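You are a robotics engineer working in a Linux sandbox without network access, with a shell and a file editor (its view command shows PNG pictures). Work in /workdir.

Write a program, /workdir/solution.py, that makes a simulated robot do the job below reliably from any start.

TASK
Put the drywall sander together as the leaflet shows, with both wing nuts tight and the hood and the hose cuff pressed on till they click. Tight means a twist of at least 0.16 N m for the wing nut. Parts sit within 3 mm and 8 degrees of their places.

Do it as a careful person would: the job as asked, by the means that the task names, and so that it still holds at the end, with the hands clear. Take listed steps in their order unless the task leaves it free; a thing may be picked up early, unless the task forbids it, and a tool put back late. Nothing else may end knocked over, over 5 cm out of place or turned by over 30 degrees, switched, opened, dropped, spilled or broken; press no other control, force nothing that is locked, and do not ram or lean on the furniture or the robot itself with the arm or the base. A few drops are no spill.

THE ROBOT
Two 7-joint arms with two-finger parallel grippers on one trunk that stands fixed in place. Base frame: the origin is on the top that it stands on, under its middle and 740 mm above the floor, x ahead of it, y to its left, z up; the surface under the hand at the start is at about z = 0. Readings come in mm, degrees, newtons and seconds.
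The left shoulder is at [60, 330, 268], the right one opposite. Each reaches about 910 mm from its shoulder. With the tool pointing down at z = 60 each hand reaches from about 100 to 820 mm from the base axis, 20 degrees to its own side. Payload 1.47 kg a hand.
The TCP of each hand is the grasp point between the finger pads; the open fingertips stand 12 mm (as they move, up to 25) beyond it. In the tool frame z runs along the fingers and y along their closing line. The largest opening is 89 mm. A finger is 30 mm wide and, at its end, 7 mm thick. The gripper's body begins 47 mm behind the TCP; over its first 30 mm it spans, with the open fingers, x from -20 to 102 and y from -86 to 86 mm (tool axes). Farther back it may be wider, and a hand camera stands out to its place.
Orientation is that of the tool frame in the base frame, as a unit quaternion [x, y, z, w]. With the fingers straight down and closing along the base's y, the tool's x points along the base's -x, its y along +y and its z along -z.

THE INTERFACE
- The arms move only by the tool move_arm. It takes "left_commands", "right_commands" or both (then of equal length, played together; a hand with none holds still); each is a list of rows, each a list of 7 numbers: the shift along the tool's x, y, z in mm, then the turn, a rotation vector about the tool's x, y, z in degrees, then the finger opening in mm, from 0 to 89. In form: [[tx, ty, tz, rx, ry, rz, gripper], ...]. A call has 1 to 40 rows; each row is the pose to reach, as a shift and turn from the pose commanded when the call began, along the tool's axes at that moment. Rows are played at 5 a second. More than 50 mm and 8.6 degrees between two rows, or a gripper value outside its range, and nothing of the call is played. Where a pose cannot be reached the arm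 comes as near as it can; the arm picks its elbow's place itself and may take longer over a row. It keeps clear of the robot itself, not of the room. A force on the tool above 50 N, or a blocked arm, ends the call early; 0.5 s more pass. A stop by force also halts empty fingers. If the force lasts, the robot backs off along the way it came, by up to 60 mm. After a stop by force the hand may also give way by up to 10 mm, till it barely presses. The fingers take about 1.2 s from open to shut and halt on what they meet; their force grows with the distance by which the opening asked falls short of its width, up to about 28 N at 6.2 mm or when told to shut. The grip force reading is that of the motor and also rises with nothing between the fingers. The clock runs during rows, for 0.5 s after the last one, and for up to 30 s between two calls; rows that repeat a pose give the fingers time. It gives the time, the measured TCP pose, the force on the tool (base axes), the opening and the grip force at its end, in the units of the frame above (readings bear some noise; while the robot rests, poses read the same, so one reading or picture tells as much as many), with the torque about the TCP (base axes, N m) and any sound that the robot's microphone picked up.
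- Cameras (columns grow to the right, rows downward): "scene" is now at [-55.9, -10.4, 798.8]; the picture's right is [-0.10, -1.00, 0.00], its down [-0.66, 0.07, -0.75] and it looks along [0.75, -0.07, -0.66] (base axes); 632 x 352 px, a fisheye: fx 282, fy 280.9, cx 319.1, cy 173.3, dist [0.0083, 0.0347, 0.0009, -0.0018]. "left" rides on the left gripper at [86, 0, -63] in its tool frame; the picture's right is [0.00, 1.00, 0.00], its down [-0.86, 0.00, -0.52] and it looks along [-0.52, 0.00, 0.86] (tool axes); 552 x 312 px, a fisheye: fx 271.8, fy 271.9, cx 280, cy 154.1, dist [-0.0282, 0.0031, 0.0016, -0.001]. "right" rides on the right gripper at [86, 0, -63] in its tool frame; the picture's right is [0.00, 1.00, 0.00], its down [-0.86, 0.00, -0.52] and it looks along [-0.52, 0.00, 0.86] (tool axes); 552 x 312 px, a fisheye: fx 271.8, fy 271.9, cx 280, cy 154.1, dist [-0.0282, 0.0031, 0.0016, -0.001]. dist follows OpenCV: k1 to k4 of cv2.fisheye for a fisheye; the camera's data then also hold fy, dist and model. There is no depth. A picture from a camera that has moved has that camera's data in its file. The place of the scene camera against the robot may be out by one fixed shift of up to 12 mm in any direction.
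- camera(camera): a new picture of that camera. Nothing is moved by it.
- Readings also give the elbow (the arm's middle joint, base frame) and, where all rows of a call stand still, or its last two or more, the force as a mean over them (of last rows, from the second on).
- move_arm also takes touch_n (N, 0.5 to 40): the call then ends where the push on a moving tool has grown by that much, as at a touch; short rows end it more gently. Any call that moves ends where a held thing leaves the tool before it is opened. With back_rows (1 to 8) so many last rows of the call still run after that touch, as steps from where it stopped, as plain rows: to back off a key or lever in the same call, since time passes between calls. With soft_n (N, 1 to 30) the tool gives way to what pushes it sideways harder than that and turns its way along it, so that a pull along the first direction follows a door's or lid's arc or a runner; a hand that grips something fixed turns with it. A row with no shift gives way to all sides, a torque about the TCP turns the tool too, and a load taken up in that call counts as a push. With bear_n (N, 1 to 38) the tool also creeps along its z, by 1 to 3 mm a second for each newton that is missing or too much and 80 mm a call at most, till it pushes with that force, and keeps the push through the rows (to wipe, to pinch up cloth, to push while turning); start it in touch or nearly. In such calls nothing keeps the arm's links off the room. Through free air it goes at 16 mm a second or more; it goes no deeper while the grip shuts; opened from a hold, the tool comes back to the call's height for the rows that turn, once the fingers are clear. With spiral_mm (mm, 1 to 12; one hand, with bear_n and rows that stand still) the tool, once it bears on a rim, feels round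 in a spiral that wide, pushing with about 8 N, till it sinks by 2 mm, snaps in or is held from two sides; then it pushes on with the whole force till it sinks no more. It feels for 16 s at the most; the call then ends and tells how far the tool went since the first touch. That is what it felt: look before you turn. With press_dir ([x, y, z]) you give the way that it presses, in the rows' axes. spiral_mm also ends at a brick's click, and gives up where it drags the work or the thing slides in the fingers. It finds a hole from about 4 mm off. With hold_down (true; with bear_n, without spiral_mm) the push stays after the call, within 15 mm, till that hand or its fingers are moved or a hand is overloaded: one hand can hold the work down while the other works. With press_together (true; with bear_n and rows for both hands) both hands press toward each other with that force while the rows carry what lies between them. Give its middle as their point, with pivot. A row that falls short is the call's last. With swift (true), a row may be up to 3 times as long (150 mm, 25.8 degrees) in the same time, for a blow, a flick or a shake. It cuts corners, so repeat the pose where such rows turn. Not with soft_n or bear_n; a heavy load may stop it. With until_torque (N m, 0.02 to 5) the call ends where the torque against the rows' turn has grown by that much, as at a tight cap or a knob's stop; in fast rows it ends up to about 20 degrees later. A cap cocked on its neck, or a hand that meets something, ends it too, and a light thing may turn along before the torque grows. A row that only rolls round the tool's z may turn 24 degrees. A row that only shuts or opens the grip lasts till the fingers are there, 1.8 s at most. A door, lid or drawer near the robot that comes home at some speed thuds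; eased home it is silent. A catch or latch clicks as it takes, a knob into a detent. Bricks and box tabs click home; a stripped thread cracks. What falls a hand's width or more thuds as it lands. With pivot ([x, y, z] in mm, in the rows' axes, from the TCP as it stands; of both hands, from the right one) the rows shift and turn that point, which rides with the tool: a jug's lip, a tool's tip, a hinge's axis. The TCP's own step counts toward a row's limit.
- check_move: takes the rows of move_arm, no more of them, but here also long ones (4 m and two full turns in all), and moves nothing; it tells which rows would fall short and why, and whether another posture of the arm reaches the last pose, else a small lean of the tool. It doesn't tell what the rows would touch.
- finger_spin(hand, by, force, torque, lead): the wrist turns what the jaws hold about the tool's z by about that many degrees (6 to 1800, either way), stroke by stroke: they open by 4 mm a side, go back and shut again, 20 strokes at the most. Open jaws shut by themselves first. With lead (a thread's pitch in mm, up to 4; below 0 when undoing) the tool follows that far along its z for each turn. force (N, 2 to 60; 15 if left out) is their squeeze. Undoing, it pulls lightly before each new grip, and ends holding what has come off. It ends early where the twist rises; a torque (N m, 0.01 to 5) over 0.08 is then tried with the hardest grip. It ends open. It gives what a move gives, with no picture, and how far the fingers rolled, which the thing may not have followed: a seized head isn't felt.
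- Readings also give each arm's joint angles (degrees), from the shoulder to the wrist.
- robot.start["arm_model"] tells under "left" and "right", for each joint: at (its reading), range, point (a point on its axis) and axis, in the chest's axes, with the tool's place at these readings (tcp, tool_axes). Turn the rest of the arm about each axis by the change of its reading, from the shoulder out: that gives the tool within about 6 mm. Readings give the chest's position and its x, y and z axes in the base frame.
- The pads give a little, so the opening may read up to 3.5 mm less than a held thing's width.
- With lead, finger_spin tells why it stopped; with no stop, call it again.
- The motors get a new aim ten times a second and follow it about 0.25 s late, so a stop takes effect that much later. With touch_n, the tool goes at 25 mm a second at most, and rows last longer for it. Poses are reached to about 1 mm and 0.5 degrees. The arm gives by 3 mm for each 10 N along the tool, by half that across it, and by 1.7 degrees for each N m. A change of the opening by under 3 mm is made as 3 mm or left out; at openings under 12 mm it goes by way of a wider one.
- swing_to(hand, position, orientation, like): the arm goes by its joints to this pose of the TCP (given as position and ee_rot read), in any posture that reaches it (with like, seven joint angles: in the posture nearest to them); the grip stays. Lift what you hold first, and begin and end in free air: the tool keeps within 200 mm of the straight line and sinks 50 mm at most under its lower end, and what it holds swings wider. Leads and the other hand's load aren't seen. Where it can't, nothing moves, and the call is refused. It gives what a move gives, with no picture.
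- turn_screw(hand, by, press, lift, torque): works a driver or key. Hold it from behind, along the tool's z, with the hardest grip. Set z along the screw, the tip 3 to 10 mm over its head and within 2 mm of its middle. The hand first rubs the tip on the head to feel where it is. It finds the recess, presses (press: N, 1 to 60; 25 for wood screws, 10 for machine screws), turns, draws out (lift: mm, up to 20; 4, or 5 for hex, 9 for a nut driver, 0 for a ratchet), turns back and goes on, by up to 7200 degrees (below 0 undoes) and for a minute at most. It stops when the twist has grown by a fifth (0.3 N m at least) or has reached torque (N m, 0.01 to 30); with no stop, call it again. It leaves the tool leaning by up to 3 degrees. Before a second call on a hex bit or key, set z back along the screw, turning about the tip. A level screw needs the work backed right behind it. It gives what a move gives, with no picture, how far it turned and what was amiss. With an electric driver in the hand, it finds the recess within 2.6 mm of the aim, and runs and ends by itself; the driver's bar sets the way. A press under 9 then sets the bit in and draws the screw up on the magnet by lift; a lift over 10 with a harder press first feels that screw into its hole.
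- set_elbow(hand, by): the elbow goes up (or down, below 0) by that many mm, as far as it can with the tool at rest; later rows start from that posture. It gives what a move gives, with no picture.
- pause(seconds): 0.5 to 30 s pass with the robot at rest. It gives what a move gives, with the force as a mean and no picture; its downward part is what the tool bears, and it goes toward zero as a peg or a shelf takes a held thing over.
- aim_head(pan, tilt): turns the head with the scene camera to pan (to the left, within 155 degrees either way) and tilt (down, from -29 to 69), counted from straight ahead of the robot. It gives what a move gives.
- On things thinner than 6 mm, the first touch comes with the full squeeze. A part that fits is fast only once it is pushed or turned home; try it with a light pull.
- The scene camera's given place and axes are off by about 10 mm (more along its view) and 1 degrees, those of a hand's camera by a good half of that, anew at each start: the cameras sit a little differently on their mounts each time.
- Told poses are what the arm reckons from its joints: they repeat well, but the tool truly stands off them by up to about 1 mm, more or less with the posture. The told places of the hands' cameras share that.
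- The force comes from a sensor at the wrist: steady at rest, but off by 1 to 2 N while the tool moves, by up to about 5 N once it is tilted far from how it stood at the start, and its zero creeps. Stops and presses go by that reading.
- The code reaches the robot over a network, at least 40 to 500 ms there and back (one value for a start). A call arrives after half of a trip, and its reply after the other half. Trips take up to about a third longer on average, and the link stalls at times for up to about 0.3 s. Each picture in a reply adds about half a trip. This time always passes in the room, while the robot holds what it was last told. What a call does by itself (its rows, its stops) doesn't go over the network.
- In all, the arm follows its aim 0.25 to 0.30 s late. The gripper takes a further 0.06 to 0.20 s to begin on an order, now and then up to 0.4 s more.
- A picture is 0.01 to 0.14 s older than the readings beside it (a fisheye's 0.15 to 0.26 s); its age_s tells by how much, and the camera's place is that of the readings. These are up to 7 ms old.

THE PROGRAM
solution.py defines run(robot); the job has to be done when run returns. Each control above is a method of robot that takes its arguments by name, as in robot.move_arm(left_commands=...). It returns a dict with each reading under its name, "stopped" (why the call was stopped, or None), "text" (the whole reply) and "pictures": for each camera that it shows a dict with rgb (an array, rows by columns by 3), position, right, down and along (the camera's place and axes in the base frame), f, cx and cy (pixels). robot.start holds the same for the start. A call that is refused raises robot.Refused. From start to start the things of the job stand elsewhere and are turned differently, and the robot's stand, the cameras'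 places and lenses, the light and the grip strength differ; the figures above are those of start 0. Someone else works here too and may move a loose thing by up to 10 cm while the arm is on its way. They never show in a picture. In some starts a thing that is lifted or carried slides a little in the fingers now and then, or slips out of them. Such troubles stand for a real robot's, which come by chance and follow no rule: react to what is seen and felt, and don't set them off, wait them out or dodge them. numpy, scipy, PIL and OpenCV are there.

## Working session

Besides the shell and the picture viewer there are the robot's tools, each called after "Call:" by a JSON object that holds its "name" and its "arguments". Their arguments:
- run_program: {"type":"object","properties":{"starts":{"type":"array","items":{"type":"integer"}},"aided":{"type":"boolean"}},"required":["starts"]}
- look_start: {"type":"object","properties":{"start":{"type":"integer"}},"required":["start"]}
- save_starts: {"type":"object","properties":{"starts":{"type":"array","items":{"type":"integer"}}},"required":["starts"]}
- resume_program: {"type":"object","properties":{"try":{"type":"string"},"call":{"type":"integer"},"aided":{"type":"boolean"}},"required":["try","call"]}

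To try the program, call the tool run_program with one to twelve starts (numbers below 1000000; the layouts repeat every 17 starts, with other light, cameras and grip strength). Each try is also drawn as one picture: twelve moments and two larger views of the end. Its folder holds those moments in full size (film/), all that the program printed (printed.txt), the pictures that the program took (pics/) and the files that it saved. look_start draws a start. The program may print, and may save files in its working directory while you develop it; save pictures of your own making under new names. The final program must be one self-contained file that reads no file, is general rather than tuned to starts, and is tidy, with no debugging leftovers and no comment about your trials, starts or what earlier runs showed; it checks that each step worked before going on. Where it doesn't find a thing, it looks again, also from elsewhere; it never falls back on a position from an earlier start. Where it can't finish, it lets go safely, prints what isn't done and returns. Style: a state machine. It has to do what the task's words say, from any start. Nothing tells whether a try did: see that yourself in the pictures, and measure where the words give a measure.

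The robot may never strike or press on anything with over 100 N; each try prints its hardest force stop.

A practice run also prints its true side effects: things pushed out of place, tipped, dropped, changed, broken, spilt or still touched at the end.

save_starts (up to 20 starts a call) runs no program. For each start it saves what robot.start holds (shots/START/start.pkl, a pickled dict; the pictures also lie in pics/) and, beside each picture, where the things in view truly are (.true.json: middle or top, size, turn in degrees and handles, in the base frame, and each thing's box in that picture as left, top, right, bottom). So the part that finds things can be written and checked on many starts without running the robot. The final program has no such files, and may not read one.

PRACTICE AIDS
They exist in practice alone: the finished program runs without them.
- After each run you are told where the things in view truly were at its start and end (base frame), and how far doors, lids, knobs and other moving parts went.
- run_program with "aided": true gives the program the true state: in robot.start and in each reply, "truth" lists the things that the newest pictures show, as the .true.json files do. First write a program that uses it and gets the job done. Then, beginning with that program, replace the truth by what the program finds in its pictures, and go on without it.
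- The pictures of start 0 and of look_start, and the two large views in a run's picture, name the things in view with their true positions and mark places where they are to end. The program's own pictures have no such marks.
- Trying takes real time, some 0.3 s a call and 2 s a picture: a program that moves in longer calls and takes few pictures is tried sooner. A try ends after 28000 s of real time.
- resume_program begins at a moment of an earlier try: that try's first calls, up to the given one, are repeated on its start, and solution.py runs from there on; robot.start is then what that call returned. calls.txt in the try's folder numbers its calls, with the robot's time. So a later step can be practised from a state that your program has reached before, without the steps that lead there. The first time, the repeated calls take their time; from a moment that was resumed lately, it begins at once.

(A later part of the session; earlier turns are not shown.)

```bash
cd /workdir && cat src/40_grasps.py
```

```text
# ---------------------------------------------------------------- grasps

MOST_LEAN = 66.0
MOST_DESCENTS = 400


def pinch(*contacts, closing):
    return np.array(contacts, float), np.array(closing, float)


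def round_pinches(radius, z, angles=range(0, 180, 15), x=0.0):
    """Pinches across a round piece."""
    return [pinch(*apply(shift(x, 0, z) @ spin(z=angle), [(-radius, 0, 0), (radius, 0, 0)]), closing=spin(z=angle)[:3, 0])
            for angle in angles]


def wing_tips(up):
    """The level pinch across the wing tips of a lying nut, so low that it catches a tip that touches the ground."""
    closing = np.cross(up, UP) / np.linalg.norm(np.cross(up, UP))
    middle = 16 * UP + up * ((NUT.corners @ up).min() + 3.1 - 16 * up[2])
    return pinch(middle - 18.8 * closing, middle + 18.8 * closing, closing=closing)


class Handling:
    """How a shape may be taken.

    fitting: the pinches to fit it with, from above and so deep; turning: those to stand it up with;
    slant: how far aslant it may be let go; freeing: lesser pinches, to get it out of a tight place.
    """

    def __init__(self, fitting, depths, turning, slant, freeing=()):
        self.fitting, self.depths, self.turning, self.slant, self.freeing = fitting, depths, turning, slant, freeing


HANDLING = {
    BAR: Handling([pinch((-13, 0, 10), (13, 0, 10), closing=(1, 0, 0))], (7.5, 6, 4.5, 3),
                  [pinch((-13, y, z), (13, y, z), closing=(1, 0, 0)) for y in (0, -25, 25) for z in (1, 9)]
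                  + [pinch((x, y, 0), (x, y, 10), closing=(0, 0, 1)) for x in both(9) for y in (0, -25, 25)], 50),
    NUT: Handling([pinch((-1.5, 0, 21), (1.5, 0, 21), closing=(1, 0, 0))], (6.5,),
                  [pinch((0, 0, 0), (0, -11, 21), (0, 11, 21), closing=(0, 0, 1)),
                   pinch((-7.5, 0, 10), (7.5, 0, 10), closing=(1, 0, 0))], 26,
                  [pinch((0, 5 * side, 0), (0, 13 * side, 21), closing=(0, 0, 1)) for side in both(1)]
                  + [pinch((0, -17.5, 11), (0, 17.5, 11), closing=(0, 1, 0))]),
    GRID: Handling([pinch((0, -4, 21), (0, 4, 21), closing=(0, 1, 0))], (14, 12),
                   [pinch((x, -4, 18), (x, 4, 18), closing=(0, 1, 0)) for x in (0, -15, 15)]
                   + [pinch((x, -23, z), (x, 23, z), closing=(0, 1, 0)) for x in (0, -40, 40) for z in (1, 5)], 40),
    HOOD: Handling([pinch((-5, -14, 70), (-5, 14, 70), closing=(0, 1, 0))], (12,),
                   [pinch((x, -14, 70), (x, 14, 70), closing=(0, 1, 0)) for x in (-10, -35)]
                   + [port for z in (50, 62) for port in round_pinches(16, z, (-24, -12, 0, 12, 24), PORT_X)], 22),
    RING: Handling(round_pinches(21.5, 18), (13, 10, 7),
                   round_pinches(21.5, 13) + round_pinches(21.5, 5), 40),
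    CUFF: Handling(round_pinches(18, 48), (12,), round_pinches(18, 46) + round_pinches(20, 14), 18),
}


class Grasp:
    """An arm's hold on a part: the tool's pose in the part's frame, the width, and the opening before."""

    def __init__(self, arm, tool, width, opening):
        self.arm, self.tool, self.width, self.opening = arm, tool, width, opening


class Plan:
    """A grasp, and either the seats that the part then goes to or the places where it is put down."""

    def __init__(self, grasp, seats=(), places=()):
        self.grasp, self.seats, self.places = grasp, seats, places


def turns_at_seat(shape):
    """The rolls that the hand makes with a part at its seat."""
    return [spin(z=angle) for angle in range(0, 226 if shape is NUT else 1, 45)]


def hand_balls(tools, opening):
    return placed_balls(tools, np.vstack([finger_balls(opening), HAND_BALLS]))


def lean_angles(directions):
    """How far each direction is from straight up."""
    return np.degrees(np.arccos(np.clip(directions[..., 2], -1, 1)))


def leaning(slant):
    """For a hand's direction, a part's direction that goes up: its own axis, or up to so far towards the hand."""
    def up_for(hand):
        lean = lean_angles(hand)
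        return spin(*lean_of(hand) * np.clip(lean - 30, 0, slant) / max(lean, 1))[:3, 2]
    return up_for


def turning_pinches(shape, place):
    lying = shape is NUT and abs(place[2, 2]) < 0.7
    return HANDLING[shape].turning + ([wing_tips(place[2, :3])] if lying else [])


class Planner:
    """Chooses how a part is taken and where it goes."""

    def __init__(self, cell):
        self.room, self.arms = cell.room, cell.arms
        self.favourite, self.least_room, self.spurned, self.descents = None, 0, [], {}

    def plan(self, part, favourite):
        """The next move with a part, made by the favourite arm unless the other does it much better."""
        for least_room in (2.5, 0.8):
            self.favourite, self.least_room, self.descents = favourite, least_room, {}
            plan = self.fitting(part, part.place) or self.standing_up(part) or self.shifting(part, self.can_stand_up)
            if plan:
                return plan
        return self.shifting(part, lambda *_: True)

    def can_descend(self, arm, tool):
        """Whether an arm can come down to a pose; the answer serves for the poses near it too."""
        key = (arm.name, *np.round(tool[:3, 3] / 25), *np.round(tool[:3, 1:3].ravel() * 12))
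        if key not in self.descents:
            self.descents[key] = len(self.descents) < MOST_DESCENTS and arm.can_descend(tool)
        return self.descents[key]

    def is_spurned(self, tool):
        return any(distance < 6 and angle < 12 for distance, angle in (gap(tool, other) for other in self.spurned))

    def options(self, place, pinch, first, approaches, offsets, strain, least_margin):
        """Grasps by one pinch that an arm reaches, as (merit, arm's number, tool pose) arrays."""
        contacts, closing = pinch
        span = contacts @ closing
        tip = tip_length(np.ptp(span))
        middle = contacts.mean(0) + closing * ((span.min() + span.max()) / 2 - span.mean())
        first = first - closing * (first @ closing)
        first = first / np.linalg.norm(first)
        turns = Rotation.from_rotvec(np.outer(approaches, closing), degrees=True).as_matrix()
        frames = np.concatenate([turns @ np.array([np.cross(y, first), y, first]).T for y in (closing, -closing)])
        lean, later = lean_angles(-frames[:, :, 2] @ place[:3, :3].T), strain(-frames[:, :, 2])
        keep = np.maximum(lean, later) <= MOST_LEAN
        cost = 0.004 * (lean ** 2 + later ** 2)[keep] + 8 * abs(place[2, :3] @ closing)
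        frames = frames[keep]
        steps = np.array([(aside, 0, tip - depth) for aside, depth in offsets])
        tools = np.tile(np.eye(4), (len(frames), len(steps), 1, 1))
        tools[..., :3, :3] = frames[:, None]
        tools[..., :3, 3] = middle - steps @ frames.transpose(0, 2, 1)
        sunk = np.maximum(0.3 - self.room.headroom(placed_balls(place @ tools, finger_ends(np.ptp(span)))), 0)
        tools[..., :3, 3] += sunk[..., None] * place[2, :3]
        touch = (contacts - tools[..., None, :3, 3]) @ tools[..., :3, :3]
        sideways = (PAD_HALF_WIDTH - np.abs(touch[..., 0])).min(-1)
        margin = np.minimum(sideways, (tip - touch[..., 2]).min(-1))
        firm = (margin > least_margin) & (sunk < 2)
        comfort = np.zeros((len(frames), len(self.arms)))
        comfort[firm.any(1)] = np.array([arm.reaches(place @ tools[firm.any(1), 0]) for arm in self.arms]).T
        ease = 4 * comfort + [3 * (arm is self.favourite) for arm in self.arms]
        hold = 1.2 * np.minimum(margin, 7) + 0.3 * margin + 0.2 * np.minimum(sideways, 12)
        merit = (hold - cost[:, None])[..., None] + ease[:, None]
        attitude, offset, arm = np.nonzero(firm[..., None] & (comfort > 0.1)[:, None])
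        return merit[attitude, offset, arm], arm, tools[attitude, offset]

    def grasps(self, part, place, pinches, *style):
        """The grasps for which there is room, the best first; the style is that of `options`."""
        body = Thing(part.shape, place)
        waiting = []
        for pinch_ in pinches:
            if abs(place[2, :3] @ pinch_[1]) < 0.45:
                width = float(np.ptp(pinch_[0] @ pinch_[1]))
                waiting += zip(*self.options(place, pinch_, *style), itertools.repeat(round(width, 1)))
        waiting.sort(key=lambda item: -item[0])
        ready = []
        while waiting or ready:
            if waiting and (not ready or ready[-1][0] < waiting[0][0] + 6):
                batch, waiting = waiting[:200], waiting[200:]
                for width in {item[3] for item in batch}:
                    merit, arms, tools, _ = zip(*[item for item in batch if item[3] == width])
                    room, opening = self.room_to_close(part, body, place @ np.array(tools), width)
                    ready += [(merit[i] + 1.5 * min(room[i], 4), Grasp(self.arms[arms[i]], tools[i], width, opening[i]))
                              for i in np.flatnonzero(room > self.least_room)]
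                ready.sort(key=lambda item: item[0])
            else:
                grasp = ready.pop()[1]
                tool = place @ grasp.tool
                if (self.can_descend(grasp.arm, tool) and not self.is_spurned(tool)
                        and self.free_above(part, body, tool, grasp.opening)):
                    yield grasp

    def turning_grasps(self, part, place, pinches, up_for, least_margin):
        """Grasps to put a part down anew with; up_for tells its direction that goes up, from that of the hand."""
        def strain(hands):
            return np.array([angle_between(hand, up_for(hand)) for hand in hands])

        offsets = list(itertools.product(range(-12, 13, 2), np.arange(2, 13, 1.5)))
        return self.grasps(part, place, pinches, -place[2, :3], np.arange(-60, 61, 6), offsets, strain, least_margin)

    def room_to_close(self, part, body, tools, width):
        """The room for fingers that close on a part, and the opening that gives the most."""
        shut = hand_balls(tools, width)
        room = np.where(self.room.headroom(shut) > 0.2, self.room.elbowroom(shut, [part]), -1)
        openings = np.minimum(width + np.array([16, 11, 7]), WIDE_OPEN)
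        rooms = np.full((len(openings), len(tools)), -1.0)
        for row, opening in zip(rooms, openings):
            todo = (room > self.least_room) & (rooms.max(0) < 4)
            balls = hand_balls(tools[todo], opening)
            row[todo] = np.minimum(self.room.elbowroom(balls, [part]), body.distance(balls))
        return np.minimum(room, rooms.max(0)), openings[rooms.argmax(0)]

    def free_above(self, part, body, tool, opening):
        balls = hand_balls([shift(z=z) @ tool for z in (3, 7, 12, 20, 30, HOVER)], opening)
        return min(self.room.elbowroom(balls, [part]).min(), body.distance(balls).min()) > self.least_room

    def fitting(self, part, place):
        """The plan by which a part goes from a place straight to one of its seats, if there is one."""
        handling = HANDLING[part.shape]
        if lean_angles(place[:3, 2]) > 25:
            return None
        offsets = list(itertools.product((0,), handling.depths))
        grasps = self.grasps(part, place, handling.fitting, -UP, [0], offsets, lean_angles, 1.4)
        for grasp in itertools.islice(grasps, 12):
            seats = self.usable_seats(part, grasp)
            if seats:
                return Plan(grasp, seats=seats)
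        return None

    def usable_seats(self, part, grasp):
        """The seats at which the arm has room with this grasp, the most comfortable first."""
        seats = self.room.seats(part.shape)
        tools = np.array([self.room.plate.place @ seat @ grasp.tool @ turn
                          for seat in seats for turn in turns_at_seat(part.shape)])
        room = self.room.elbowroom(hand_balls(tools, grasp.width + 6), [part]).reshape(len(seats), -1).min(1)
        body = self.room.elbowroom(placed_balls(tools, HAND_BALLS), [part]).reshape(len(seats), -1).min(1)
        comfort = grasp.arm.reaches(tools).reshape(len(seats), -1).min(1) * (room > -1) * np.clip(body / 25, 0, 1)
        return [seats[i] for i in np.argsort(-comfort) if comfort[i] > 0.2]

    def spots(self, part, near):
        """Places on the boards, the roomiest and nearest first."""
        cells = [(x, y, BOARD_FLOOR) for x in range(-75, 76, 25) for y in range(-75, 76, 25)]
        points = np.vstack([apply(board.place, cells) for board in self.room.all(BOARD)])
        room = self.room.elbowroom(np.c_[points + 3 * UP, np.full(len(points), 35)][:, None], [part])
        merit = room - 0.04 * np.linalg.norm(points - near, axis=1)
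        chosen = []
        for point in points[np.argsort(-merit)]:
            if all(np.linalg.norm(point - other) > 45 for other in chosen):
                chosen.append(point)
        return chosen[:16]

    def put_downs(self, part, grasp, up, spots):
        """Poses for the part on a free spot, with its direction `up` upwards, the best first."""
        attitude = spin(*-lean_of(up))
        flat = part.shape.resting(attitude, (0, 0), 0) @ grasp.tool
        balls = hand_balls([flat], grasp.width)[0]
        if (balls[:, 2] - balls[:, 3]).min() < (-1 if up[2] > 0.5 else -4):
            return []
        places = np.array([part.shape.resting(spin(z=yaw) @ attitude, spot, spot[2])
                           for spot in spots for yaw in range(0, 360, 20)])
        tools = places @ grasp.tool
        around = self.room.elbowroom(placed_balls(places, part.shape.balls), [part])
        hand = self.room.elbowroom(hand_balls(tools, grasp.width + 16), [part])
        merit = np.minimum(around, 35) / 35 + np.minimum(hand, 20) / 20 - np.repeat(np.arange(len(spots)), 18) / 30
        roomy = np.flatnonzero((around > 10) & (hand > 5))
        comfort = grasp.arm.reaches(tools[roomy])
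        best = [roomy[i] for i in np.argsort(-merit[roomy] - comfort) if comfort[i] > 0.25][:14]
        return [places[i] for i in best if self.can_descend(grasp.arm, tools[i])]

    def places_for(self, arm):
        """Where an arm can put down what it holds: upright if it is held so, else as it hangs."""
        load = arm.load
        up = (arm.tool @ load.in_hand)[2, :3]
        grasp = Grasp(arm, inverse(load.in_hand), load.width, load.width + 16)
        self.descents = {}
        return self.put_downs(load.part, grasp, UP if up[2] > 0.9 else up, self.spots(load.part, arm.tool[:3, 3]))

    def standing_up(self, part):
        """The plan that puts a part upright where it can be taken for fitting."""
        up_for = leaning(HANDLING[part.shape].slant)
        return self.restaging(part, turning_pinches(part.shape, part.place), up_for, 2.4, self.fitting)

    def can_stand_up(self, part, place):
        up_for = leaning(HANDLING[part.shape].slant)
        return any(self.turning_grasps(part, place, turning_pinches(part.shape, place), up_for, 2.4))

    def shifting(self, part, leads_on):
        """The plan that lays an upturned part over, or takes a part to a better place as it is."""
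        pinches, now = turning_pinches(part.shape, part.place), part.place[2, :3]
        flat = np.array([np.sign(now[0]), 0, 0]) if part.shape is NUT and abs(now[2]) < 0.7 else now
        attempts = [(pinches, leaning(100), 2.4)] if lean_angles(now) > 135 else []
        attempts += [(pinches, lambda hand: flat, 2.4),
                     ([*pinches, *HANDLING[part.shape].freeing], lambda hand: now, 1.4)]
        return next(filter(None, (self.restaging(part, *attempt, leads_on) for attempt in attempts)), None)

    def restaging(self, part, pinches, up_for, least_margin, leads_on):
        """A plan to put a part down anew, at places from which the work leads on."""
        self.descents, spots, effort = {}, self.spots(part, part.middle), 0
        for grasp in self.turning_grasps(part, part.place, pinches, up_for, least_margin):
            places = self.put_downs(part, grasp, up_for(-grasp.tool[:3, 2]), spots)
            effort += 1 if places else 0.05
            places = list(itertools.islice((P for P in places if leads_on(part, settled(part.shape, P))), 3))
            if places:
                return Plan(grasp, places=places)
            if effort > 3:
                break
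        return None


def settled(shape, place):
    """Where a part that is let go a little aslant comes to stand."""
    if lean_angles(place[:3, 2]) > 52:
        return place
    foot = apply(place, shape.corners)[:, 2].min()
    return shape.resting(pose((spin(*-lean_of(place[:3, 2])) @ place)[:3, :3]), apply(place, shape.middle), foot)
```

```bash
cd /workdir && cat src/50_eyes.py src/60_hands.py
```

```text
# ---------------------------------------------------------------- looking round

SURVEY_VIEWS = ((68, 340), (35, 430), (35, 300), (-5, 310), (-45, 300))
CLEAR_MATCH = 0.42


def view_pose(at, yaw, elevation, distance, off_centre=0.0):
    """The tool pose whose camera sees a point from this elevation and distance, so far off its axis."""
    tool = tool_pose((0, 0, 0), yaw, 59 - elevation + off_centre)
    sight = (spin(z=yaw) @ spin(y=elevation))[:3, 0]
    return shift(*(np.asarray(at) - distance * sight - apply(tool, CAMERA_ON_TOOL[:3, 3]))) @ tool


def views(at, yaws, elevations, distances, off_centre=0.0):
    return [view_pose(at, yaw, elevation, distance, off_centre)
            for distance in distances for elevation in elevations for yaw in yaws]


def yaws_round(arm):
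    """Yaws all round, the nearest to the hand's own first."""
    return tool_angles(arm.commanded)[1] + np.array(sorted(range(-180, 180, 20), key=abs))


class Eyes:
    """Takes pictures with the hands' cameras and keeps the room up to date."""

    def __init__(self, cell):
        self.cell, self.room, self.plate = cell, cell.room, cell.room.plate

    def look(self, arm, poses):
        """A picture from the first of these poses that the arm can reach."""
        arm.other.park()
        arm.grip(WIDE_OPEN)
        arm.travel_to_any(poses, rest=1)
        return arm.picture()

    def hiding(self, but=None):
        """The known things, whose image must not be taken for another's."""
        return [thing for thing in self.room.things
                if thing.place is not None and thing is not but and thing.shape not in (BOARD, RIM, OVERHEAD)]

    def sweep(self, scatter):
        """Pictures of the whole table from above; scatter varies the points of view."""
        pictures = []
        for arm in self.cell.arms[::-1]:
            for inward, reach in SURVEY_VIEWS:
                bearing = -arm.side * inward
                at = arm.chain.shoulder + reach * spin(z=bearing)[:3, 0] + self.cell.dice.uniform(-scatter, scatter, 3)
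                yaws = bearing + np.array([180, 150, 210, 100, 260])
                with contextlib.suppress(Blocked):
                    pictures.append(self.look(arm, views(at * (1, 1, 0), yaws, (80, 70), [400])))
        if not pictures:
            raise Setback("no view of the table")
        return pictures

    def survey(self, scatter=0):
        """Finds the leaflet and the plate, calibrates the cameras on the plate, then finds the rest."""
        pictures = self.sweep(scatter)
        mosaic = Mosaic(pictures)
        if not self.room.all(LEAFLET):
            place = mosaic.find_leaflet(self.hiding())
            if place is None:
                raise Setback("the leaflet was not found")
            self.room.things.append(Thing(LEAFLET, place))
        self.find_plate(mosaic)
        for arm in self.cell.arms:
            if not arm.calibrated:
                self.calibrate(arm, [picture for picture in pictures if picture.arm is arm])
        mosaic = Mosaic(pictures)
        self.room.things = [thing for thing in self.room.things if thing.shape not in (BOARD, RIM)]
        for _ in range(2):
            place = mosaic.find_board(self.hiding() + self.room.all(BOARD))
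            if place is not None:
                self.room.things += [Thing(BOARD, place), Thing(RIM, place)]
        for part in self.room.loose():
            part.place = None
        self.find_missing(mosaic)

    def find_plate(self, mosaic):
        built = [self.plate, *self.room.fitted()]
        found = mosaic.find(PLATE, self.room, [thing for thing in self.hiding() if thing.shape not in PARTS + (PLATE,)])
        if found:
            place, before = found[0].place, self.plate.place
            flipped = before is not None and place[:3, 0] @ before[:3, 0] < 0
            self.room.move_plate(place @ spin(z=180 * flipped))
        elif len(built) == 1:
            raise Setback("the plate was not found")

    def find_missing(self, mosaic):
        for part in self.room.loose():
            if part.place is None:
                found = mosaic.find(part.shape, self.room, self.hiding())
                part.place = found[0].place if found else None

    def calibrate(self, arm, pictures):
        """Works out how the camera sits on the hand, from the plate's holes seen from all round."""
        bearing = heading(self.plate.middle - arm.chain.shoulder)
        for turn, elevation, distance in ((50, 80, 240), (120, 62, 200), (240, 70, 215), (310, 58, 200)):
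            yaws = bearing + turn + np.array([0, 15, -15, 30, -30])
            with contextlib.suppress(Blocked):
                pictures.append(self.look(arm, views(self.plate.middle, yaws, [elevation], [distance, distance + 50])))
        for _ in range(2):
            fit = fit_holes(pictures, self.plate.place, calibrate=True)
            if fit is None:
                arm.mount, arm.calibrated = np.eye(4), False
                raise Setback(f"the {arm.name} camera could not be calibrated")
            arm.mount, arm.calibrated = fit[1], True
            self.room.move_plate(fit[0])

    def close_pictures(self, arm, thing):
        """Near pictures of a thing: from straight above, and aslant from another side."""
        distances = 130 + 0.8 * thing.shape.radius + thing.shape.half[2] + np.array([15, 75, 150])
        off_centre = 14 - thing.shape.radius / 15
        pictures = [self.look(arm, views(thing.middle, yaws_round(arm), (88, 100, 75), distances, off_centre))]
        yaws = tool_angles(arm.commanded)[1] + np.array([60, -60, 90, -90, 35, -35])
        beside = [arm.commanded @ shift(y=y) for y in (70, -70, 45, -45)]
        with contextlib.suppress(Blocked):
            pictures.append(self.look(arm, views(thing.middle, yaws, (72, 62), distances[:2], off_centre) + beside))
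        return pictures

    def measure(self, arm, part):
        """Measures a loose part from near by; looks farther round if it is not where it was."""
        for _ in range(3):
            last = part.middle
            pictures = self.close_pictures(arm, part)
            looks = [(picture, picture.open_view(self.hiding(but=part))) for picture in pictures]
            sighting = locate(part.shape, last, 25, self.room.ground(last), looks, guess=part.place)
            if sighting.match > CLEAR_MATCH:
                part.place = self.room.grounded(part.shape, sighting.place)
                if np.linalg.norm(part.middle - last) < 30:
                    return self.review(arm, pictures, part)
            else:
                part.place = None
                self.seek(arm, last)
                if part.place is None:
                    break
        part.place = None
        raise Setback(f"the {part.shape.name} is not where it was seen")

    def review(self, arm, pictures, part):
        """Makes sure that a part's neighbours still lie where they were seen."""
        gone = [other for other in self.room.loose() if other is not part and other.place is not None
                and np.linalg.norm(other.middle - part.middle) < 130 and self.is_gone(other, pictures)]
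        if gone:
            for other in gone:
                other.place = None
            self.seek(arm, part.middle)

    def is_gone(self, thing, pictures):
        """Whether pictures show the place of a thing without the thing in it."""
        chart = Chart(thing.middle, (1.6 * thing.shape.radius,) * 2, min(40 / thing.shape.radius, 1.5))
        covered = seen = whole = 0
        for picture in pictures:
            pixels, inside = chart.pixels(picture), chart.shadow(thing.shape.solids, thing.place, picture.eye)
            view = inside * sample(picture.open_view(self.hiding(but=thing)), pixels)
            covered += np.sum(view * sample(picture.masks[thing.shape.mask], pixels))
            seen, whole = seen + view.sum(), max(whole, inside.sum())
        return seen > 0.4 * whole and covered < 0.3 * seen

    def confirm(self, arm, part):
        """Makes sure, from just above it, that a part still lies where it was measured."""
        picture = arm.picture()
        looks = [(picture, picture.open_view(self.hiding(but=part)))]
        sighting = refine(part.shape, part.place, looks, leeway(part.shape, part.place), reaches=(12, 7, 4, 2.5))
        if sighting.match < CLEAR_MATCH:
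            nearby = locate(part.shape, part.middle, 40, self.room.ground(part.middle), looks)
            sighting = nearby if nearby.match > sighting.match + 0.25 else sighting
        moved = np.linalg.norm(apply(sighting.place, part.shape.middle) - part.middle)
        if self.is_gone(part, [picture]) or (sighting.match > CLEAR_MATCH and moved > 4):
            raise Setback(f"the {part.shape.name} has been moved")

    def seek(self, arm, near):
        """Looks for the missing parts round a point."""
        pictures = []
        for offset in both(45):
            poses = views((near[0] + offset, near[1], 0), yaws_round(arm), (90, 75), (330, 400))
            with contextlib.suppress(Blocked):
                pictures.append(self.look(arm, poses))
        if pictures:
            self.find_missing(Mosaic(pictures))

    def measure_plate(self, arm):
        """Measures the plate from near by: by its holes, else by its outline, or by the hood once that is on."""
        for _ in range(2):
            hood = next((part for part in self.room.fitted() if part.shape is HOOD), None)
            base = hood or self.plate
            pictures = self.close_pictures(arm, base)
            covers = [part for part in self.room.fitted() if part.shape in (RING, CUFF)]
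            covers += [thing for thing in self.hiding() if thing is not self.plate and thing.seat is None]
            looks = [(picture, picture.open_view(covers)) for picture in pictures]
            sighting = refine(base.shape, base.place, looks, leeway(base.shape, base.place), reaches=(14, 7, 4, 2.5, 2.5))
            if sighting.match > 0.3:
                place = sighting.place @ inverse(hood.seat) if hood else sighting.place
                place = shift(*place[:2, 3]) @ spin(z=heading(place[:3, 0]))
                bare = all(part.shape in (BAR, NUT) for part in self.room.fitted())
                fit = fit_holes(pictures, place) if bare else None
                self.room.move_plate(fit[0] if fit else place)
                return pictures
            self.survey(scatter=30)
        raise Setback("the plate could not be measured")


# ---------------------------------------------------------------- handling

THREAD_PITCH, NUT_TRAVEL = 1.0, 6.0
SNUG_TORQUE, TIGHT_TORQUE, LEAST_TORQUE = 0.1, 0.3, 0.22


def pecks(shape):
    """The shifts, and for a long part the turns too, with which a way in is felt for; the least first."""
    yaws = (0, 0.9, -0.9) if shape in (GRID, HOOD) else (0,)
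    tries = [(1.4 * (i + j / 2), 1.4 * j * np.sqrt(0.75), yaw) for i in range(-4, 5) for j in range(-4, 5) for yaw in yaws]
    tries.sort(key=lambda peck: (round(np.hypot(*peck[:2]) + 2 * abs(peck[2]), 1), heading(peck)))
    return tries[:37 + 7 * (len(yaws) - 1)]


class Fit:
    """How a part goes in.

    ledge: how high over its seat it stands when it misses; aside: how far off it surely misses;
    force: the push to feel with; depth: how far it sinks by that push at least;
    pusher: the opening of the fingertips that press it on till it clicks, if it has to click.
    """

    def __init__(self, ledge, aside, force, depth, pusher=None):
        self.ledge, self.aside, self.force, self.depth, self.pusher = ledge, aside, force, depth, pusher


FITS = {
    BAR: Fit(20, 7, 7, 14),
    NUT: Fit(10, 6, 14, 2.5),
    GRID: Fit(8, 4.5, 4, 5.5),
    HOOD: Fit(8, 3.5, 4, 4.5, pusher=0),
    RING: Fit(47, 5, 6, 40),
    CUFF: Fit(27, 5, 8, 6, pusher=18),
}


class Load:
    """A part in the fingers: its pose in the tool frame, and the width at which it is held."""

    def __init__(self, part, in_hand, width):
        self.part, self.in_hand, self.width = part, in_hand, width


def height(T):
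    return T[2, 3]


class Hand:
    """What one arm does with parts."""

    def __init__(self, arm):
        self.arm, self.cell, self.room = arm, arm.cell, arm.cell.room

    def holds(self):
        load = self.arm.load
        return load is not None and self.arm.width > max(load.width - 6, 0.4 * load.width)

    def check_hold(self):
        if not self.holds():
            raise Setback(f"the {self.arm.load.part.shape.name} slipped out of the fingers")

    def rise(self, by):
        self.arm.move(shift(z=by) @ self.arm.commanded, step=15)

    def lower(self, expected, force, doubt=3.0):
        """Lowers the load till it touches, as is expected at a pose; tells whether it did."""
        beyond = doubt + 0.4 * force
        touched = self.arm.feel(shift(z=-beyond) @ expected, force, slow=beyond + 8)
        self.check_hold()
        return touched

    def approach(self, tool, opening):
        self.arm.other.park()
        self.arm.grip(opening)
        self.arm.travel(shift(z=HOVER) @ tool, then=[tool], rest=1)

    def take(self, part, grasp):
        """From above it, closes on a part and lifts it; for a low pinch the fingers feel for the ground first."""
        arm, tool = self.arm, part.place @ grasp.tool
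        growth = (tip_length(grasp.width) - tip_length(grasp.opening)) * -tool[2, 2]
        low = self.room.headroom(placed_balls(tool, finger_ends(grasp.width))) < 0.5
        if arm.feel(shift(z=-growth - 6) @ tool if low else tool, 5, slow=16 if low else 8):
            if height(arm.tool) + growth > height(tool) + 2.5:
                raise Setback(f"the fingers met something on their way to the {part.shape.name}")
            self.rise(growth + 0.2)
        width = arm.grip(grasp.width - 10)
        if not max(grasp.width - 4, 1.2) < width < grasp.width + 3:
            arm.grip(grasp.opening)
            raise Setback(f"the fingers did not close rightly on the {part.shape.name}")
        missed = (inverse(arm.tool) @ tool)[:3, 3] * (1, 0, 1)
        arm.load = Load(part, shift(*missed) @ inverse(grasp.tool), width)
        part.place = None
        self.rise(HOVER)
        self.check_hold()

    def let_go(self, gap_each_side):
        """Opens the fingers; returns where the load was."""
        arm = self.arm
        place = arm.tool @ arm.load.in_hand
        arm.load = None
        arm.grip(arm.width + 2 * gap_each_side)
        return place

    def withdraw(self):
        """Lifts the hand into free air, opening it first if it grips something that is to stay."""
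        arm = self.arm
        if arm.load is None and arm.opening < arm.width - 1:
            arm.grip(arm.width + 8)
        if height(arm.commanded) < TRAVEL_HEIGHT - 5:
            arm.move(raised(arm.commanded, min(height(arm.commanded) + 90, TRAVEL_HEIGHT)), step=15)

    def carry_to_any(self, plans):
        """Carries the load to the first pose that can be reached; each plan is that pose and those to follow."""
        self.arm.other.park()
        for index, (goal, *then) in enumerate(plans):
            with contextlib.suppress(Blocked):
                self.arm.travel(goal, then, rest=1)
                self.check_hold()
                return index
        raise Blocked(f"no clear way for the {self.arm.load.part.shape.name}")

    def put_down(self, places):
        part = self.arm.load.part
        tools = [place @ inverse(self.arm.load.in_hand) for place in places]
        tool = tools[self.carry_to_any([(shift(z=HOVER) @ tool, tool) for tool in tools])]
        self.lower(tool, 4, doubt=14)
        place = self.let_go(2)
        self.arm.grip(self.arm.width + 12)
        self.rise(HOVER)
        middle = apply(place, part.shape.middle)
        part.place = settled(part.shape, part.shape.resting(pose(place[:3, :3]), middle, self.room.ground(middle)))

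    def insert(self, seats):
        """Brings the load onto the first of these seats within reach, by feel; returns that seat."""
        arm, shape = self.arm, self.arm.load.part.shape
        fit = FITS[shape]
        homes = [self.room.plate.place @ seat @ inverse(arm.load.in_hand) for seat in seats]
        index = self.carry_to_any([[shift(z=fit.ledge + HOVER) @ home] + [home @ turn for turn in turns_at_seat(shape)]
                                   for home in homes])
        ledge = self.find_ledge(shift(z=fit.ledge) @ homes[index], fit)
        for x, y, yaw in pecks(shape):
            spot = shift(x, y) @ ledge @ spin(z=yaw)
            arm.play([raised(arm.commanded, height(ledge) + 2.5)] + [shift(z=2.5) @ spot] * 2)
            self.lower(spot, fit.force)
            if height(arm.tool) < height(ledge) - 2.5:
                break
        else:
            raise Setback(f"the {shape.name} found no way in")
        for force in (fit.force, 16):
            self.lower(shift(z=-fit.ledge) @ spot, force)
            if height(ledge) - height(arm.tool) > fit.depth:
                return seats[index]
        raise Setback(f"the {shape.name} sticks on its way in")

    def find_ledge(self, expected, fit):
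        """Sets the load down beside its way in, to feel how high it stands when it misses."""
        arm, above = self.arm, self.arm.commanded
        for side in both(fit.aside):
            arm.move(above @ shift(y=side), rest=1)
            self.lower(expected @ shift(y=side), fit.force)
            excess = height(arm.tool) - height(expected)
            if -2.5 < excess < 14:
                slid = shift(z=excess) @ expected
                arm.load.in_hand = inverse(slid) @ expected @ arm.load.in_hand
                return slid
            arm.move(above @ shift(y=side))
        raise Setback(f"the seat for the {arm.load.part.shape.name} is not where it was seen")

    def press_on(self, part, place):
        """Presses a part that sits loosely at a place down with the fingertips; tells whether it clicked."""
        arm, opening, clicks = self.arm, FITS[part.shape].pusher, self.cell.clicks
        top = part.shape.corners[:, 2].max() + tip_length(opening)
        above = raised(arm.commanded, height(place) + top + 8)
        arm.move(above)
        arm.grip(opening)
        for force in (36, 39):
            arm.feel(shift(z=height(part.place) + top - 17 - height(above)) @ above, force, slow=60)
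            arm.move(above, rest=1)
            if self.cell.clicks > clicks:
                return True
        return False

    def twist(self):
        """The torque against the hand's roll."""
        return -self.arm.read("ft_torque") @ self.arm.tool[:3, 2]

    def roll_from(self, start):
        return (heading(start[:3, 0]) - heading(self.arm.commanded[:3, 0]) + 45) % 360 - 45

    def catch_wings(self):
        """Closes on a nut's wings, clear of its hub; returns how far the hand had to rise for it."""
        risen = 0
        for _ in range(4):
            width = self.arm.grip(0)
            if 1.2 < width < 8:
                return risen
            step = 2 if width >= 8 else -2
            self.arm.grip(24)
            self.rise(step)
            risen += step
        raise Setback("the wing nut's wings were not caught")

    def screw_down(self):
        """Turns the nut in the fingers down its thread, half a turn at a time, and twists it tight."""
        arm, turned = self.arm, 0.0
        start, slack = arm.commanded, self.twist()
        for _ in range(2 * int(NUT_TRAVEL / THREAD_PITCH) + 10):
            roll = self.roll_from(start)
            if roll > 172:
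                arm.play([start @ spin(z=roll)])
                arm.grip(48)
                arm.play([arm.commanded @ spin(z=-angle) for angle in [*range(20, 181, 20), 180]])
                slack, roll = self.twist(), roll - 180
                start = shift(z=self.catch_wings()) @ start
            angles = np.linspace(roll, 180, int((180 - roll) / 7.5) + 2)
            stroke = [start @ shift(z=3.5 + THREAD_PITCH * (angle - roll) / 360) @ spin(z=angle) for angle in angles]
            arm.play(stroke[:1] * 2, pressing=True)
            snug = arm.play(stroke[1:], pressing=True, until_torque=SNUG_TORQUE)
            turn = self.roll_from(start) - roll
            start, turned = start @ shift(z=THREAD_PITCH * turn / 360), turned + turn
            if snug and self.tighten(start, slack):
                return turned * THREAD_PITCH / 360
        raise Setback("the wing nut does not get tight")

    def tighten(self, start, slack):
        """Twists a snug nut on, bearing down on it so that the plate stays put; tells whether it got tight."""
        arm, roll, torque = self.arm, self.roll_from(start), 0.0
        pressed = start @ shift(z=6.5)
        for angle in roll + np.arange(0, 45, 4):
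            arm.play([pressed @ spin(z=angle)] * 3, pressing=True)
            torque = self.twist() - slack
            if torque > TIGHT_TORQUE:
                break
        arm.play([pressed @ spin(z=angle - 2), start @ spin(z=angle - 2)])
        return torque > LEAST_TORQUE
```

```bash
cd /workdir && cat src/70_job.py dev/debug.py dev/ed.py dev/pl.py dev/off.py
```

```text
# ---------------------------------------------------------------- the job

STEPS = (BAR, BAR, NUT, NUT, GRID, HOOD, RING, CUFF)
MOST_SETBACKS, MOST_RESTAGINGS = 9, 8


class State(enum.Enum):
    SURVEY = enum.auto()
    CHOOSE = enum.auto()
    MEASURE = enum.auto()
    PLAN = enum.auto()
    PICK = enum.auto()
    RESTAGE = enum.auto()
    FIT = enum.auto()
    SCREW = enum.auto()
    PRESS = enum.auto()
    ADVANCE = enum.auto()
    RECOVER = enum.auto()
    FINISH = enum.auto()


class Job:
    """The state machine: each state is a method that does its work and names the next state."""

    def __init__(self, robot):
        self.cell = Cell(robot)
        self.room = self.cell.room
        self.eyes, self.planner = Eyes(self.cell), Planner(self.cell)
        self.hands = {arm: Hand(arm) for arm in self.cell.arms}
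        self.step = self.setbacks = self.restagings = self.clicks = 0
        self.part = self.arm = self.move = None
        self.surveyed = False
        self.measured_by = []
        self.troubles = collections.Counter()

    @property
    def hand(self):
        return self.hands[self.arm]

    def run(self):
        state = State.SURVEY
        while state is not None:
            try:
                state = getattr(self, state.name.lower())()
            except Exception as trouble:
                state = self.after_setback(state, trouble)

    def after_setback(self, state, trouble):
        print(f"{state.name.lower()}: {trouble}")
        self.setbacks += 1
        self.troubles[self.part] += 1
        if state is State.FINISH:
            return None
        return State.RECOVER if self.setbacks <= MOST_SETBACKS else State.FINISH

    def survey(self):
        for arm in self.cell.arms:
            arm.draw_back()
        self.surveyed = False
        self.eyes.survey(scatter=40 if self.setbacks else 0)
        self.surveyed = True
        return State.CHOOSE

    def choose(self):
        """Picks the part for the step: of two alike, the one that gave less trouble and lies more freely."""
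        shape = STEPS[self.step]
        parts = [part for part in self.room.loose() if part.shape is shape and part.place is not None]
        if not parts:
            self.surveyed = False
            raise Setback(f"no {shape.name} was found")
        self.part = min(parts, key=lambda part: (self.troubles[part], -self.room.space_round(part)))
        self.arm = min(self.cell.arms, key=lambda arm: np.linalg.norm(arm.chain.shoulder - self.part.middle))
        self.measured_by = []
        return State.PLAN

    def measure(self):
        self.measured_by.append(self.arm)
        try:
            self.eyes.measure(self.arm, self.part)
        except Blocked:
            if self.arm.other in self.measured_by:
                raise
            self.arm = self.arm.other
            return State.MEASURE
        return State.PLAN

    def plan(self):
        self.move = self.planner.plan(self.part, self.arm)
        if self.move:
            self.arm = self.move.grasp.arm
        elif self.measured_by:
            raise Setback(f"no way to take the {self.part.shape.name}")
        return State.PICK if self.arm in self.measured_by else State.MEASURE

    def pick(self):
        grasp, part = self.move.grasp, self.part
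        if self.move.seats:
            self.eyes.measure_plate(self.arm)
        tool = part.place @ grasp.tool
        self.planner.spurned.append(tool)
        self.hand.approach(tool, grasp.opening)
        self.eyes.confirm(self.arm, part)
        self.hand.take(part, grasp)
        self.planner.spurned.pop()
        return State.FIT if self.move.seats else State.RESTAGE

    def restage(self):
        """Puts the part down so that it can be taken for fitting."""
        self.hand.put_down(self.move.places)
        self.restagings += 1
        if self.restagings > MOST_RESTAGINGS:
            raise Setback(f"the {self.part.shape.name} does not come to stand as it should")
        self.measured_by = []
        return State.MEASURE

    def fit(self):
        self.clicks = self.cell.clicks
        self.part.seat = self.hand.insert(self.move.seats)
        self.room.move_plate(self.room.plate.place)
        if self.part.shape is NUT:
            return State.SCREW
        if FITS[self.part.shape].pusher is not None:
            return State.PRESS
        self.hand.let_go(4)
        return State.ADVANCE

    def screw(self):
        self.arm.load = None
        travel = self.hand.screw_down()
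        if travel < NUT_TRAVEL - 2.5:
            raise Setback("the wing nut got tight before it was down")
        return State.ADVANCE

    def press(self):
        place = self.hand.let_go(4)
        if self.cell.clicks == self.clicks and not self.hand.press_on(self.part, place):
            self.part.seat = None
            raise Setback(f"the {self.part.shape.name} did not click")
        return State.ADVANCE

    def advance(self):
        self.hand.withdraw()
        self.step += 1
        self.setbacks = self.restagings = 0
        return State.CHOOSE if self.step < len(STEPS) else State.FINISH

    def set_down_load(self, hand):
        """Puts a part that is still held on a free spot; looks for one that has slipped out."""
        arm, load = hand.arm, hand.arm.load
        if hand.holds():
            hand.put_down(self.planner.places_for(arm))
        else:
            arm.load = None
            self.eyes.seek(arm, arm.tool[:3, 3])
            self.surveyed &= load.part.place is not None

    def recover(self):
        for hand in self.hands.values():
            hand.withdraw()
            if hand.arm.load:
                self.set_down_load(hand)
        return State.CHOOSE if self.surveyed and self.setbacks % 4 else State.SURVEY

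    def finish(self):
        """Leaves the hands empty and clear, and tells what is not done."""
        if self.step < len(STEPS):
            print("not done:", ", ".join(shape.name for shape in STEPS[self.step:]))
        else:
            print("the sander is assembled")
        for hand in self.hands.values():
            hand.withdraw()
            if hand.holds():
                self.set_down_load(hand)
            with contextlib.suppress(Setback):
                hand.arm.park()


def run(robot):
    Job(robot).run()
import pickle,time,traceback,builtins
np.set_printoptions(precision=1,suppress=True,linewidth=200)
NAMES={'sander plate':PLATE,'clamp bar':BAR,'wing nut':NUT,'dust grid':GRID,'sander hood':HOOD,'suction ring':RING,'hose cuff':CUFF,'sander hood board':BOARD,'sander parts board':BOARD}
DBG=dict(pics=[],truth=[],state='',t=0,n=0,swings=0,plans=[],sum=[])
MAXSB=8
LOG=open('log.txt','w')
def log(*a): builtins.print(f"[{DBG['t']:.0f}s c{time.process_time():.0f} #{DBG['n']}]",*a,file=LOG,flush=True)
def print(*a): log('!!',*a); builtins.print(f"[{DBG['t']:.0f}s #{DBG['n']}]",*a)
class Spy:
    def __init__(s,r): s.r=r; s.Refused=r.Refused; s.start=r.start
    def __getattr__(s,n):
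        f=getattr(s.r,n)
        def g(**k):
            try: o=f(**k)
            except s.Refused as e: log('   REFUSED',n,e,np.round(k.get('like',[]))); raise
            DBG['n']+=1; DBG['t']=o.get('time_s',DBG['t'])
            if n=='check_move' and 'fall short' in o['text']: log('   check:',o['text'][o['text'].find('('):][:150])
            if n=='swing_to': DBG['swings']+=1
            if o.get('truth'): DBG['truth']=o['truth']
            if o.get('stopped') and 'as much as was asked' not in o['stopped'] and 'amount asked' not in o['stopped']: print('   STOP',o['stopped'][:120])
            for l in o['text'].splitlines():
                if l.startswith('heard'): log('   SOUND',l); DBG['sum'].append(l[7:])
            return o
        return g
def hook(cls,name):
    def deco(f):
        old=getattr(cls,name); setattr(cls,name,lambda s,*a,**k:f(old,s,*a,**k))
    return deco
def roomdump(r): return [(t.shape.name,t.place,t.seat) for t in r.things]
@hook(Arm,'picture')
def _(old,a):
    p=old(a); ok,j=cv2.imencode('.png',p.data['rgb'])
    DBG['pics'].append(dict(p.data,rgb=j,tool=p.tool,width=p.opening,arm=a.name,mount=a.mount,truth=DBG['truth'],state=DBG['state'],time=DBG['t'],n=DBG['n'],room=roomdump(a.cell.room))); return p
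@hook(Arm,'finish')
def _(old,a,path,rest=0):
    pred=a.chain.follow(a.joints[None],path)[-1,0]; old(a,path,rest)
    if not np.abs(pred-a.joints).max()<15: log('   posture off',pred,a.joints)
@hook(Arm,'travel')
def _(old,a,goal,then=(),rest=0):
    try: return old(a,goal,then,rest)
    except Blocked as e: log('   blocked:',e,a.joints,goal[:3,3],tool_angles(goal)[0],round(tool_angles(goal)[1])); raise
def true_of(th):
    ts=[t for t in DBG['truth'] if NAMES.get(t['name']) is th.shape and 'centre' in t]
    if not ts or th.place is None: return ''
    t=min(ts,key=lambda t:np.linalg.norm(t['centre']-th.middle))
    return f"err {th.middle-t['centre']} true yaw {t['yaw']} tilt {t['tilt']}"
def desc(th): return f"{th.shape.name} "+('?' if th.place is None else f"{th.middle} yaw {heading(th.place[:3,0]):.1f} tilt {angle_between(th.place[:3,2],UP):.0f} {true_of(th)}")
_ref=refine
def refine(*a,**k):
    r=_ref(*a,**k); DBG['ref']=r; return r
_loc=locate
def locate(*a,**k):
    r=_loc(*a,**k); DBG['match']=round(float(r.match),2); return r
@hook(Eyes,'measure')
def _(old,s,arm,part): old(s,arm,part); log('measured',arm.name[0],desc(part),'match',DBG['match'])
@hook(Eyes,'confirm')
def _(old,s,arm,part):
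    try: old(s,arm,part)
    finally: r=DBG['ref']; log('  confirm %.2f'%r.match,apply(r.place,part.shape.middle)-part.middle)
@hook(Eyes,'measure_plate')
def _(old,s,arm): r=old(s,arm); log('plate',arm.name[0],desc(s.plate),'match %.2f'%DBG['ref'].match); return r
@hook(Eyes,'seek')
def _(old,s,arm,near):
    miss=[p for p in s.room.loose() if p.place is None]; old(s,arm,near); log('SEEK',near,[desc(p) for p in miss])
@hook(Eyes,'calibrate')
def _(old,s,arm,pics): old(s,arm,pics); log('mount',arm.name,arm.mount[:3,3],turn_vector(arm.mount).round(2).tolist(),len(pics))
@hook(Eyes,'survey')
def _(old,s,**k): old(s,**k); log('surveyed; missing',[t.shape.name for t in s.room.things if t.place is None],'boards',len(s.room.all(BOARD)))
@hook(Planner,'plan')
def _(old,s,part,fav):
    DBG['plans'].append(dict(room=roomdump(s.room),part=s.room.things.index(part),fav=fav.name,n=DBG['n'],joints=[a.joints for a in s.arms]))
    t=time.process_time(); p=old(s,part,fav)
    if p: g=p.grasp; T=part.place@g.tool; log('plan',g.arm.name[0],'seats' if p.seats else 'places',len(p.seats or p.places),f'w {g.width:.0f}/{g.opening:.0f} lean {lean_angles(-T[:3,2]):.0f} tool',g.tool[:3,3],*([p.places[0][:3,3],'tilt %.0f'%lean_angles(p.places[0][:3,2])] if p.places else []),'room',s.least_room,'%.0fs'%(time.process_time()-t))
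    return p
@hook(Hand,'take')
def _(old,s,part,g):
    try: old(s,part,g)
    finally: log('  take width',s.arm.width)
@hook(Hand,'lower')
def _(old,s,goal,force,doubt=3.0):
    r=old(s,goal,force,doubt); log('    lower',s.arm.tool[:3,3],'touch' if r else '-','exp z %.1f'%goal[2,3],'F',force,'w',s.arm.width); DBG['low']=DBG.get('low',0)+1; return r
@hook(Arm,'feel')
def _(old,s,goal,force,slow=12.0):
    r=old(s,goal,force,slow)
    if not s.load: log('    feel',s.tool[:3,3],'touch' if r else '-','goal',goal[:3,3],'F',s.read('contact_force'))
    return r
@hook(Arm,'grip')
def _(old,s,o):
    z=s.tool[2,3]; r=old(s,o)
    if DBG['state'][:4]=='PICK' and o<89: log('    grip %.0f -> %.1f'%(o,r),'z %.1f %.1f'%(z,s.tool[2,3]),'F',s.read('contact_force'))
    return r
@hook(Hand,'find_ledge')
def _(old,s,e,fit): r=old(s,e,fit); log('  ledge %+.1f'%(r[2,3]-e[2,3])); DBG['ledge']=r[2,3]; DBG['low']=0; return r
@hook(Hand,'insert')
def _(old,s,seats): r=old(s,seats); log('  inserted, depth %.1f'%(DBG['ledge']-s.arm.tool[2,3])); DBG['sum'].append(f"{s.arm.load.part.shape.name.split()[-1]}:{DBG['low']-1}"); return r
@hook(Hand,'catch_wings')
def _(old,s):
    r=old(s)
    if r: log('    wings risen',r)
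    return r
@hook(Hand,'twist')
def _(old,s): r=old(s); DBG.setdefault('tw',[]).append(round(float(r),2)); return r
@hook(Hand,'screw_down')
def _(old,s):
    try: r=old(s); log('  screwed %.2f'%r); DBG['sum'].append('T%.2f/%.1f'%(DBG['tw'][-1],r)); return r
    finally: log('  twists',DBG.pop('tw',0))
@hook(Hand,'press_on')
def _(old,s,part,place): r=old(s,part,place); log('  pressed',r,'stood %.1f over'%(place[2,3]-part.place[2,3])); return r
for st in State:
    @hook(Job,st.name.lower())
    def _(old,s,st=st):
        DBG['state']=st.name+' '+(s.part.shape.name if s.part else '')
        if st in(State.PICK,State.FIT,State.SCREW,State.PRESS,State.RESTAGE,State.RECOVER): log(st.name)
        return old(s)
@hook(Job,'after_setback')
def _(old,s,state,trouble):
    if not isinstance(trouble,Setback): log(traceback.format_exc()); print('BUG',repr(trouble))
    DBG['sb']=DBG.get('sb',0)+1
    r=old(s,state,trouble)
    return State.FINISH if r and DBG['sb']>=MAXSB else r
def run(robot):
    j=Job(Spy(robot)); c=j.cell
    try: j.run()
    finally:
        pickle.dump(dict(pics=DBG['pics'],plans=DBG['plans'],room=roomdump(c.room),mounts={a.name:a.mount for a in c.arms},start={k:v for k,v in robot.start.items() if k!='pictures'}),open('data.pkl','wb'))
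        print('cpu %.0f'%time.process_time(),'swings',DBG['swings'],*DBG['sum'])
def sub(f,a,b):
    f='/workdir/src/'+f; t=open(f).read(); assert t.count(a)==1,(f,a,t.count(a)); open(f,'w').write(t.replace(a,b))
def between(f,a,b,new):
    """replace from a up to (not including) b; b None = end"""
    f='/workdir/src/'+f; t=open(f).read(); assert t.count(a)==1,(f,a,t.count(a)); i=t.index(a); j=len(t) if b is None else t.index(b,i+1)
    open(f,'w').write(t[:i]+new+t[j:])
import os; os.chdir('/tmp')
from off import *
import mock
SH={s.name:s for s in vars(S).values() if isinstance(s,S.Shape)}
def job(roomlist,start=0):
    j=S.Job(mock.Mock(S,start)); r=j.room; r.things=[t for t in r.things if t.shape in(S.COLUMN,S.OVERHEAD,S.ARM_BASE)]
    for n,P,*seat in roomlist:
        if SH[n] in (S.COLUMN,S.OVERHEAD,S.ARM_BASE): continue
        t=S.Thing(SH[n],P); t.seat=seat[0] if seat else None; r.things.append(t)
        if t.shape is S.PLATE: r.plate=t
    return j
def simulate(j):
    out=[]
    for j.step in range(8):
        j.choose(); part=j.part
        for k in range(4):
            t=time.process_time(); p=j.planner.plan(part,j.arm); t=time.process_time()-t
            if not p: out.append(f'{part.shape.name.split()[-1]}:FAIL({t:.0f}s)'); part.seat=j.room.seats(part.shape)[0]; break
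            g=p.grasp; T=part.place@g.tool; j.arm=g.arm
            if p.seats: part.seat=p.seats[0]; out.append(f'{part.shape.name.split()[-1]}:{g.arm.name[0]}'+(f'({t:.0f}s)' if t>2 else '')); break
            out.append(f'[{g.arm.name[0]} w{g.width:.0f}/{g.opening:.0f} l{S.lean_angles(-T[:3,2]):.0f} t{S.lean_angles(p.places[0][:3,2]):.0f} {t:.0f}s]'); part.place=S.settled(part.shape,p.places[0])
        j.room.move_plate(j.room.plate.place)
    return ' '.join(out)
if __name__=='__main__':
    for run in sys.argv[1:]:
        d=load(run); print(run,simulate(job(d['plans'][0]['room'] if 'plans' in d else d['room'])),flush=True)
import sys,pickle,numpy as np,time,cv2
sys.path[:0]=['/workdir','/workdir/dev']
import solution as S, vis
np.set_printoptions(precision=1,suppress=True,linewidth=200)
class FA:
    def __init__(s,name): s.name=name; s.mount=np.eye(4); s.calibrated=False
def load(run):
    d=pickle.load(open(f'/workdir/runs/{run}/data.pkl','rb')); arms={n:FA(n) for n in('left','right')}; d['arms']=arms
    return d
def pic(d,i,cal=None):
    p=d['pics'][i]; a=d['arms'][p['arm']]; a.tool=p['tool']; a.width=p['width']
    if cal: a.mount=d['mounts'][a.name]; a.calibrated=True
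    if np.asarray(p["rgb"]).ndim<3: p=dict(p,rgb=cv2.imdecode(p["rgb"],1))
    return S.Picture(p,a)
def room(d): 
    out={}
    for n,P in d['room']: out.setdefault(n,[]).append(P)
    return out
```

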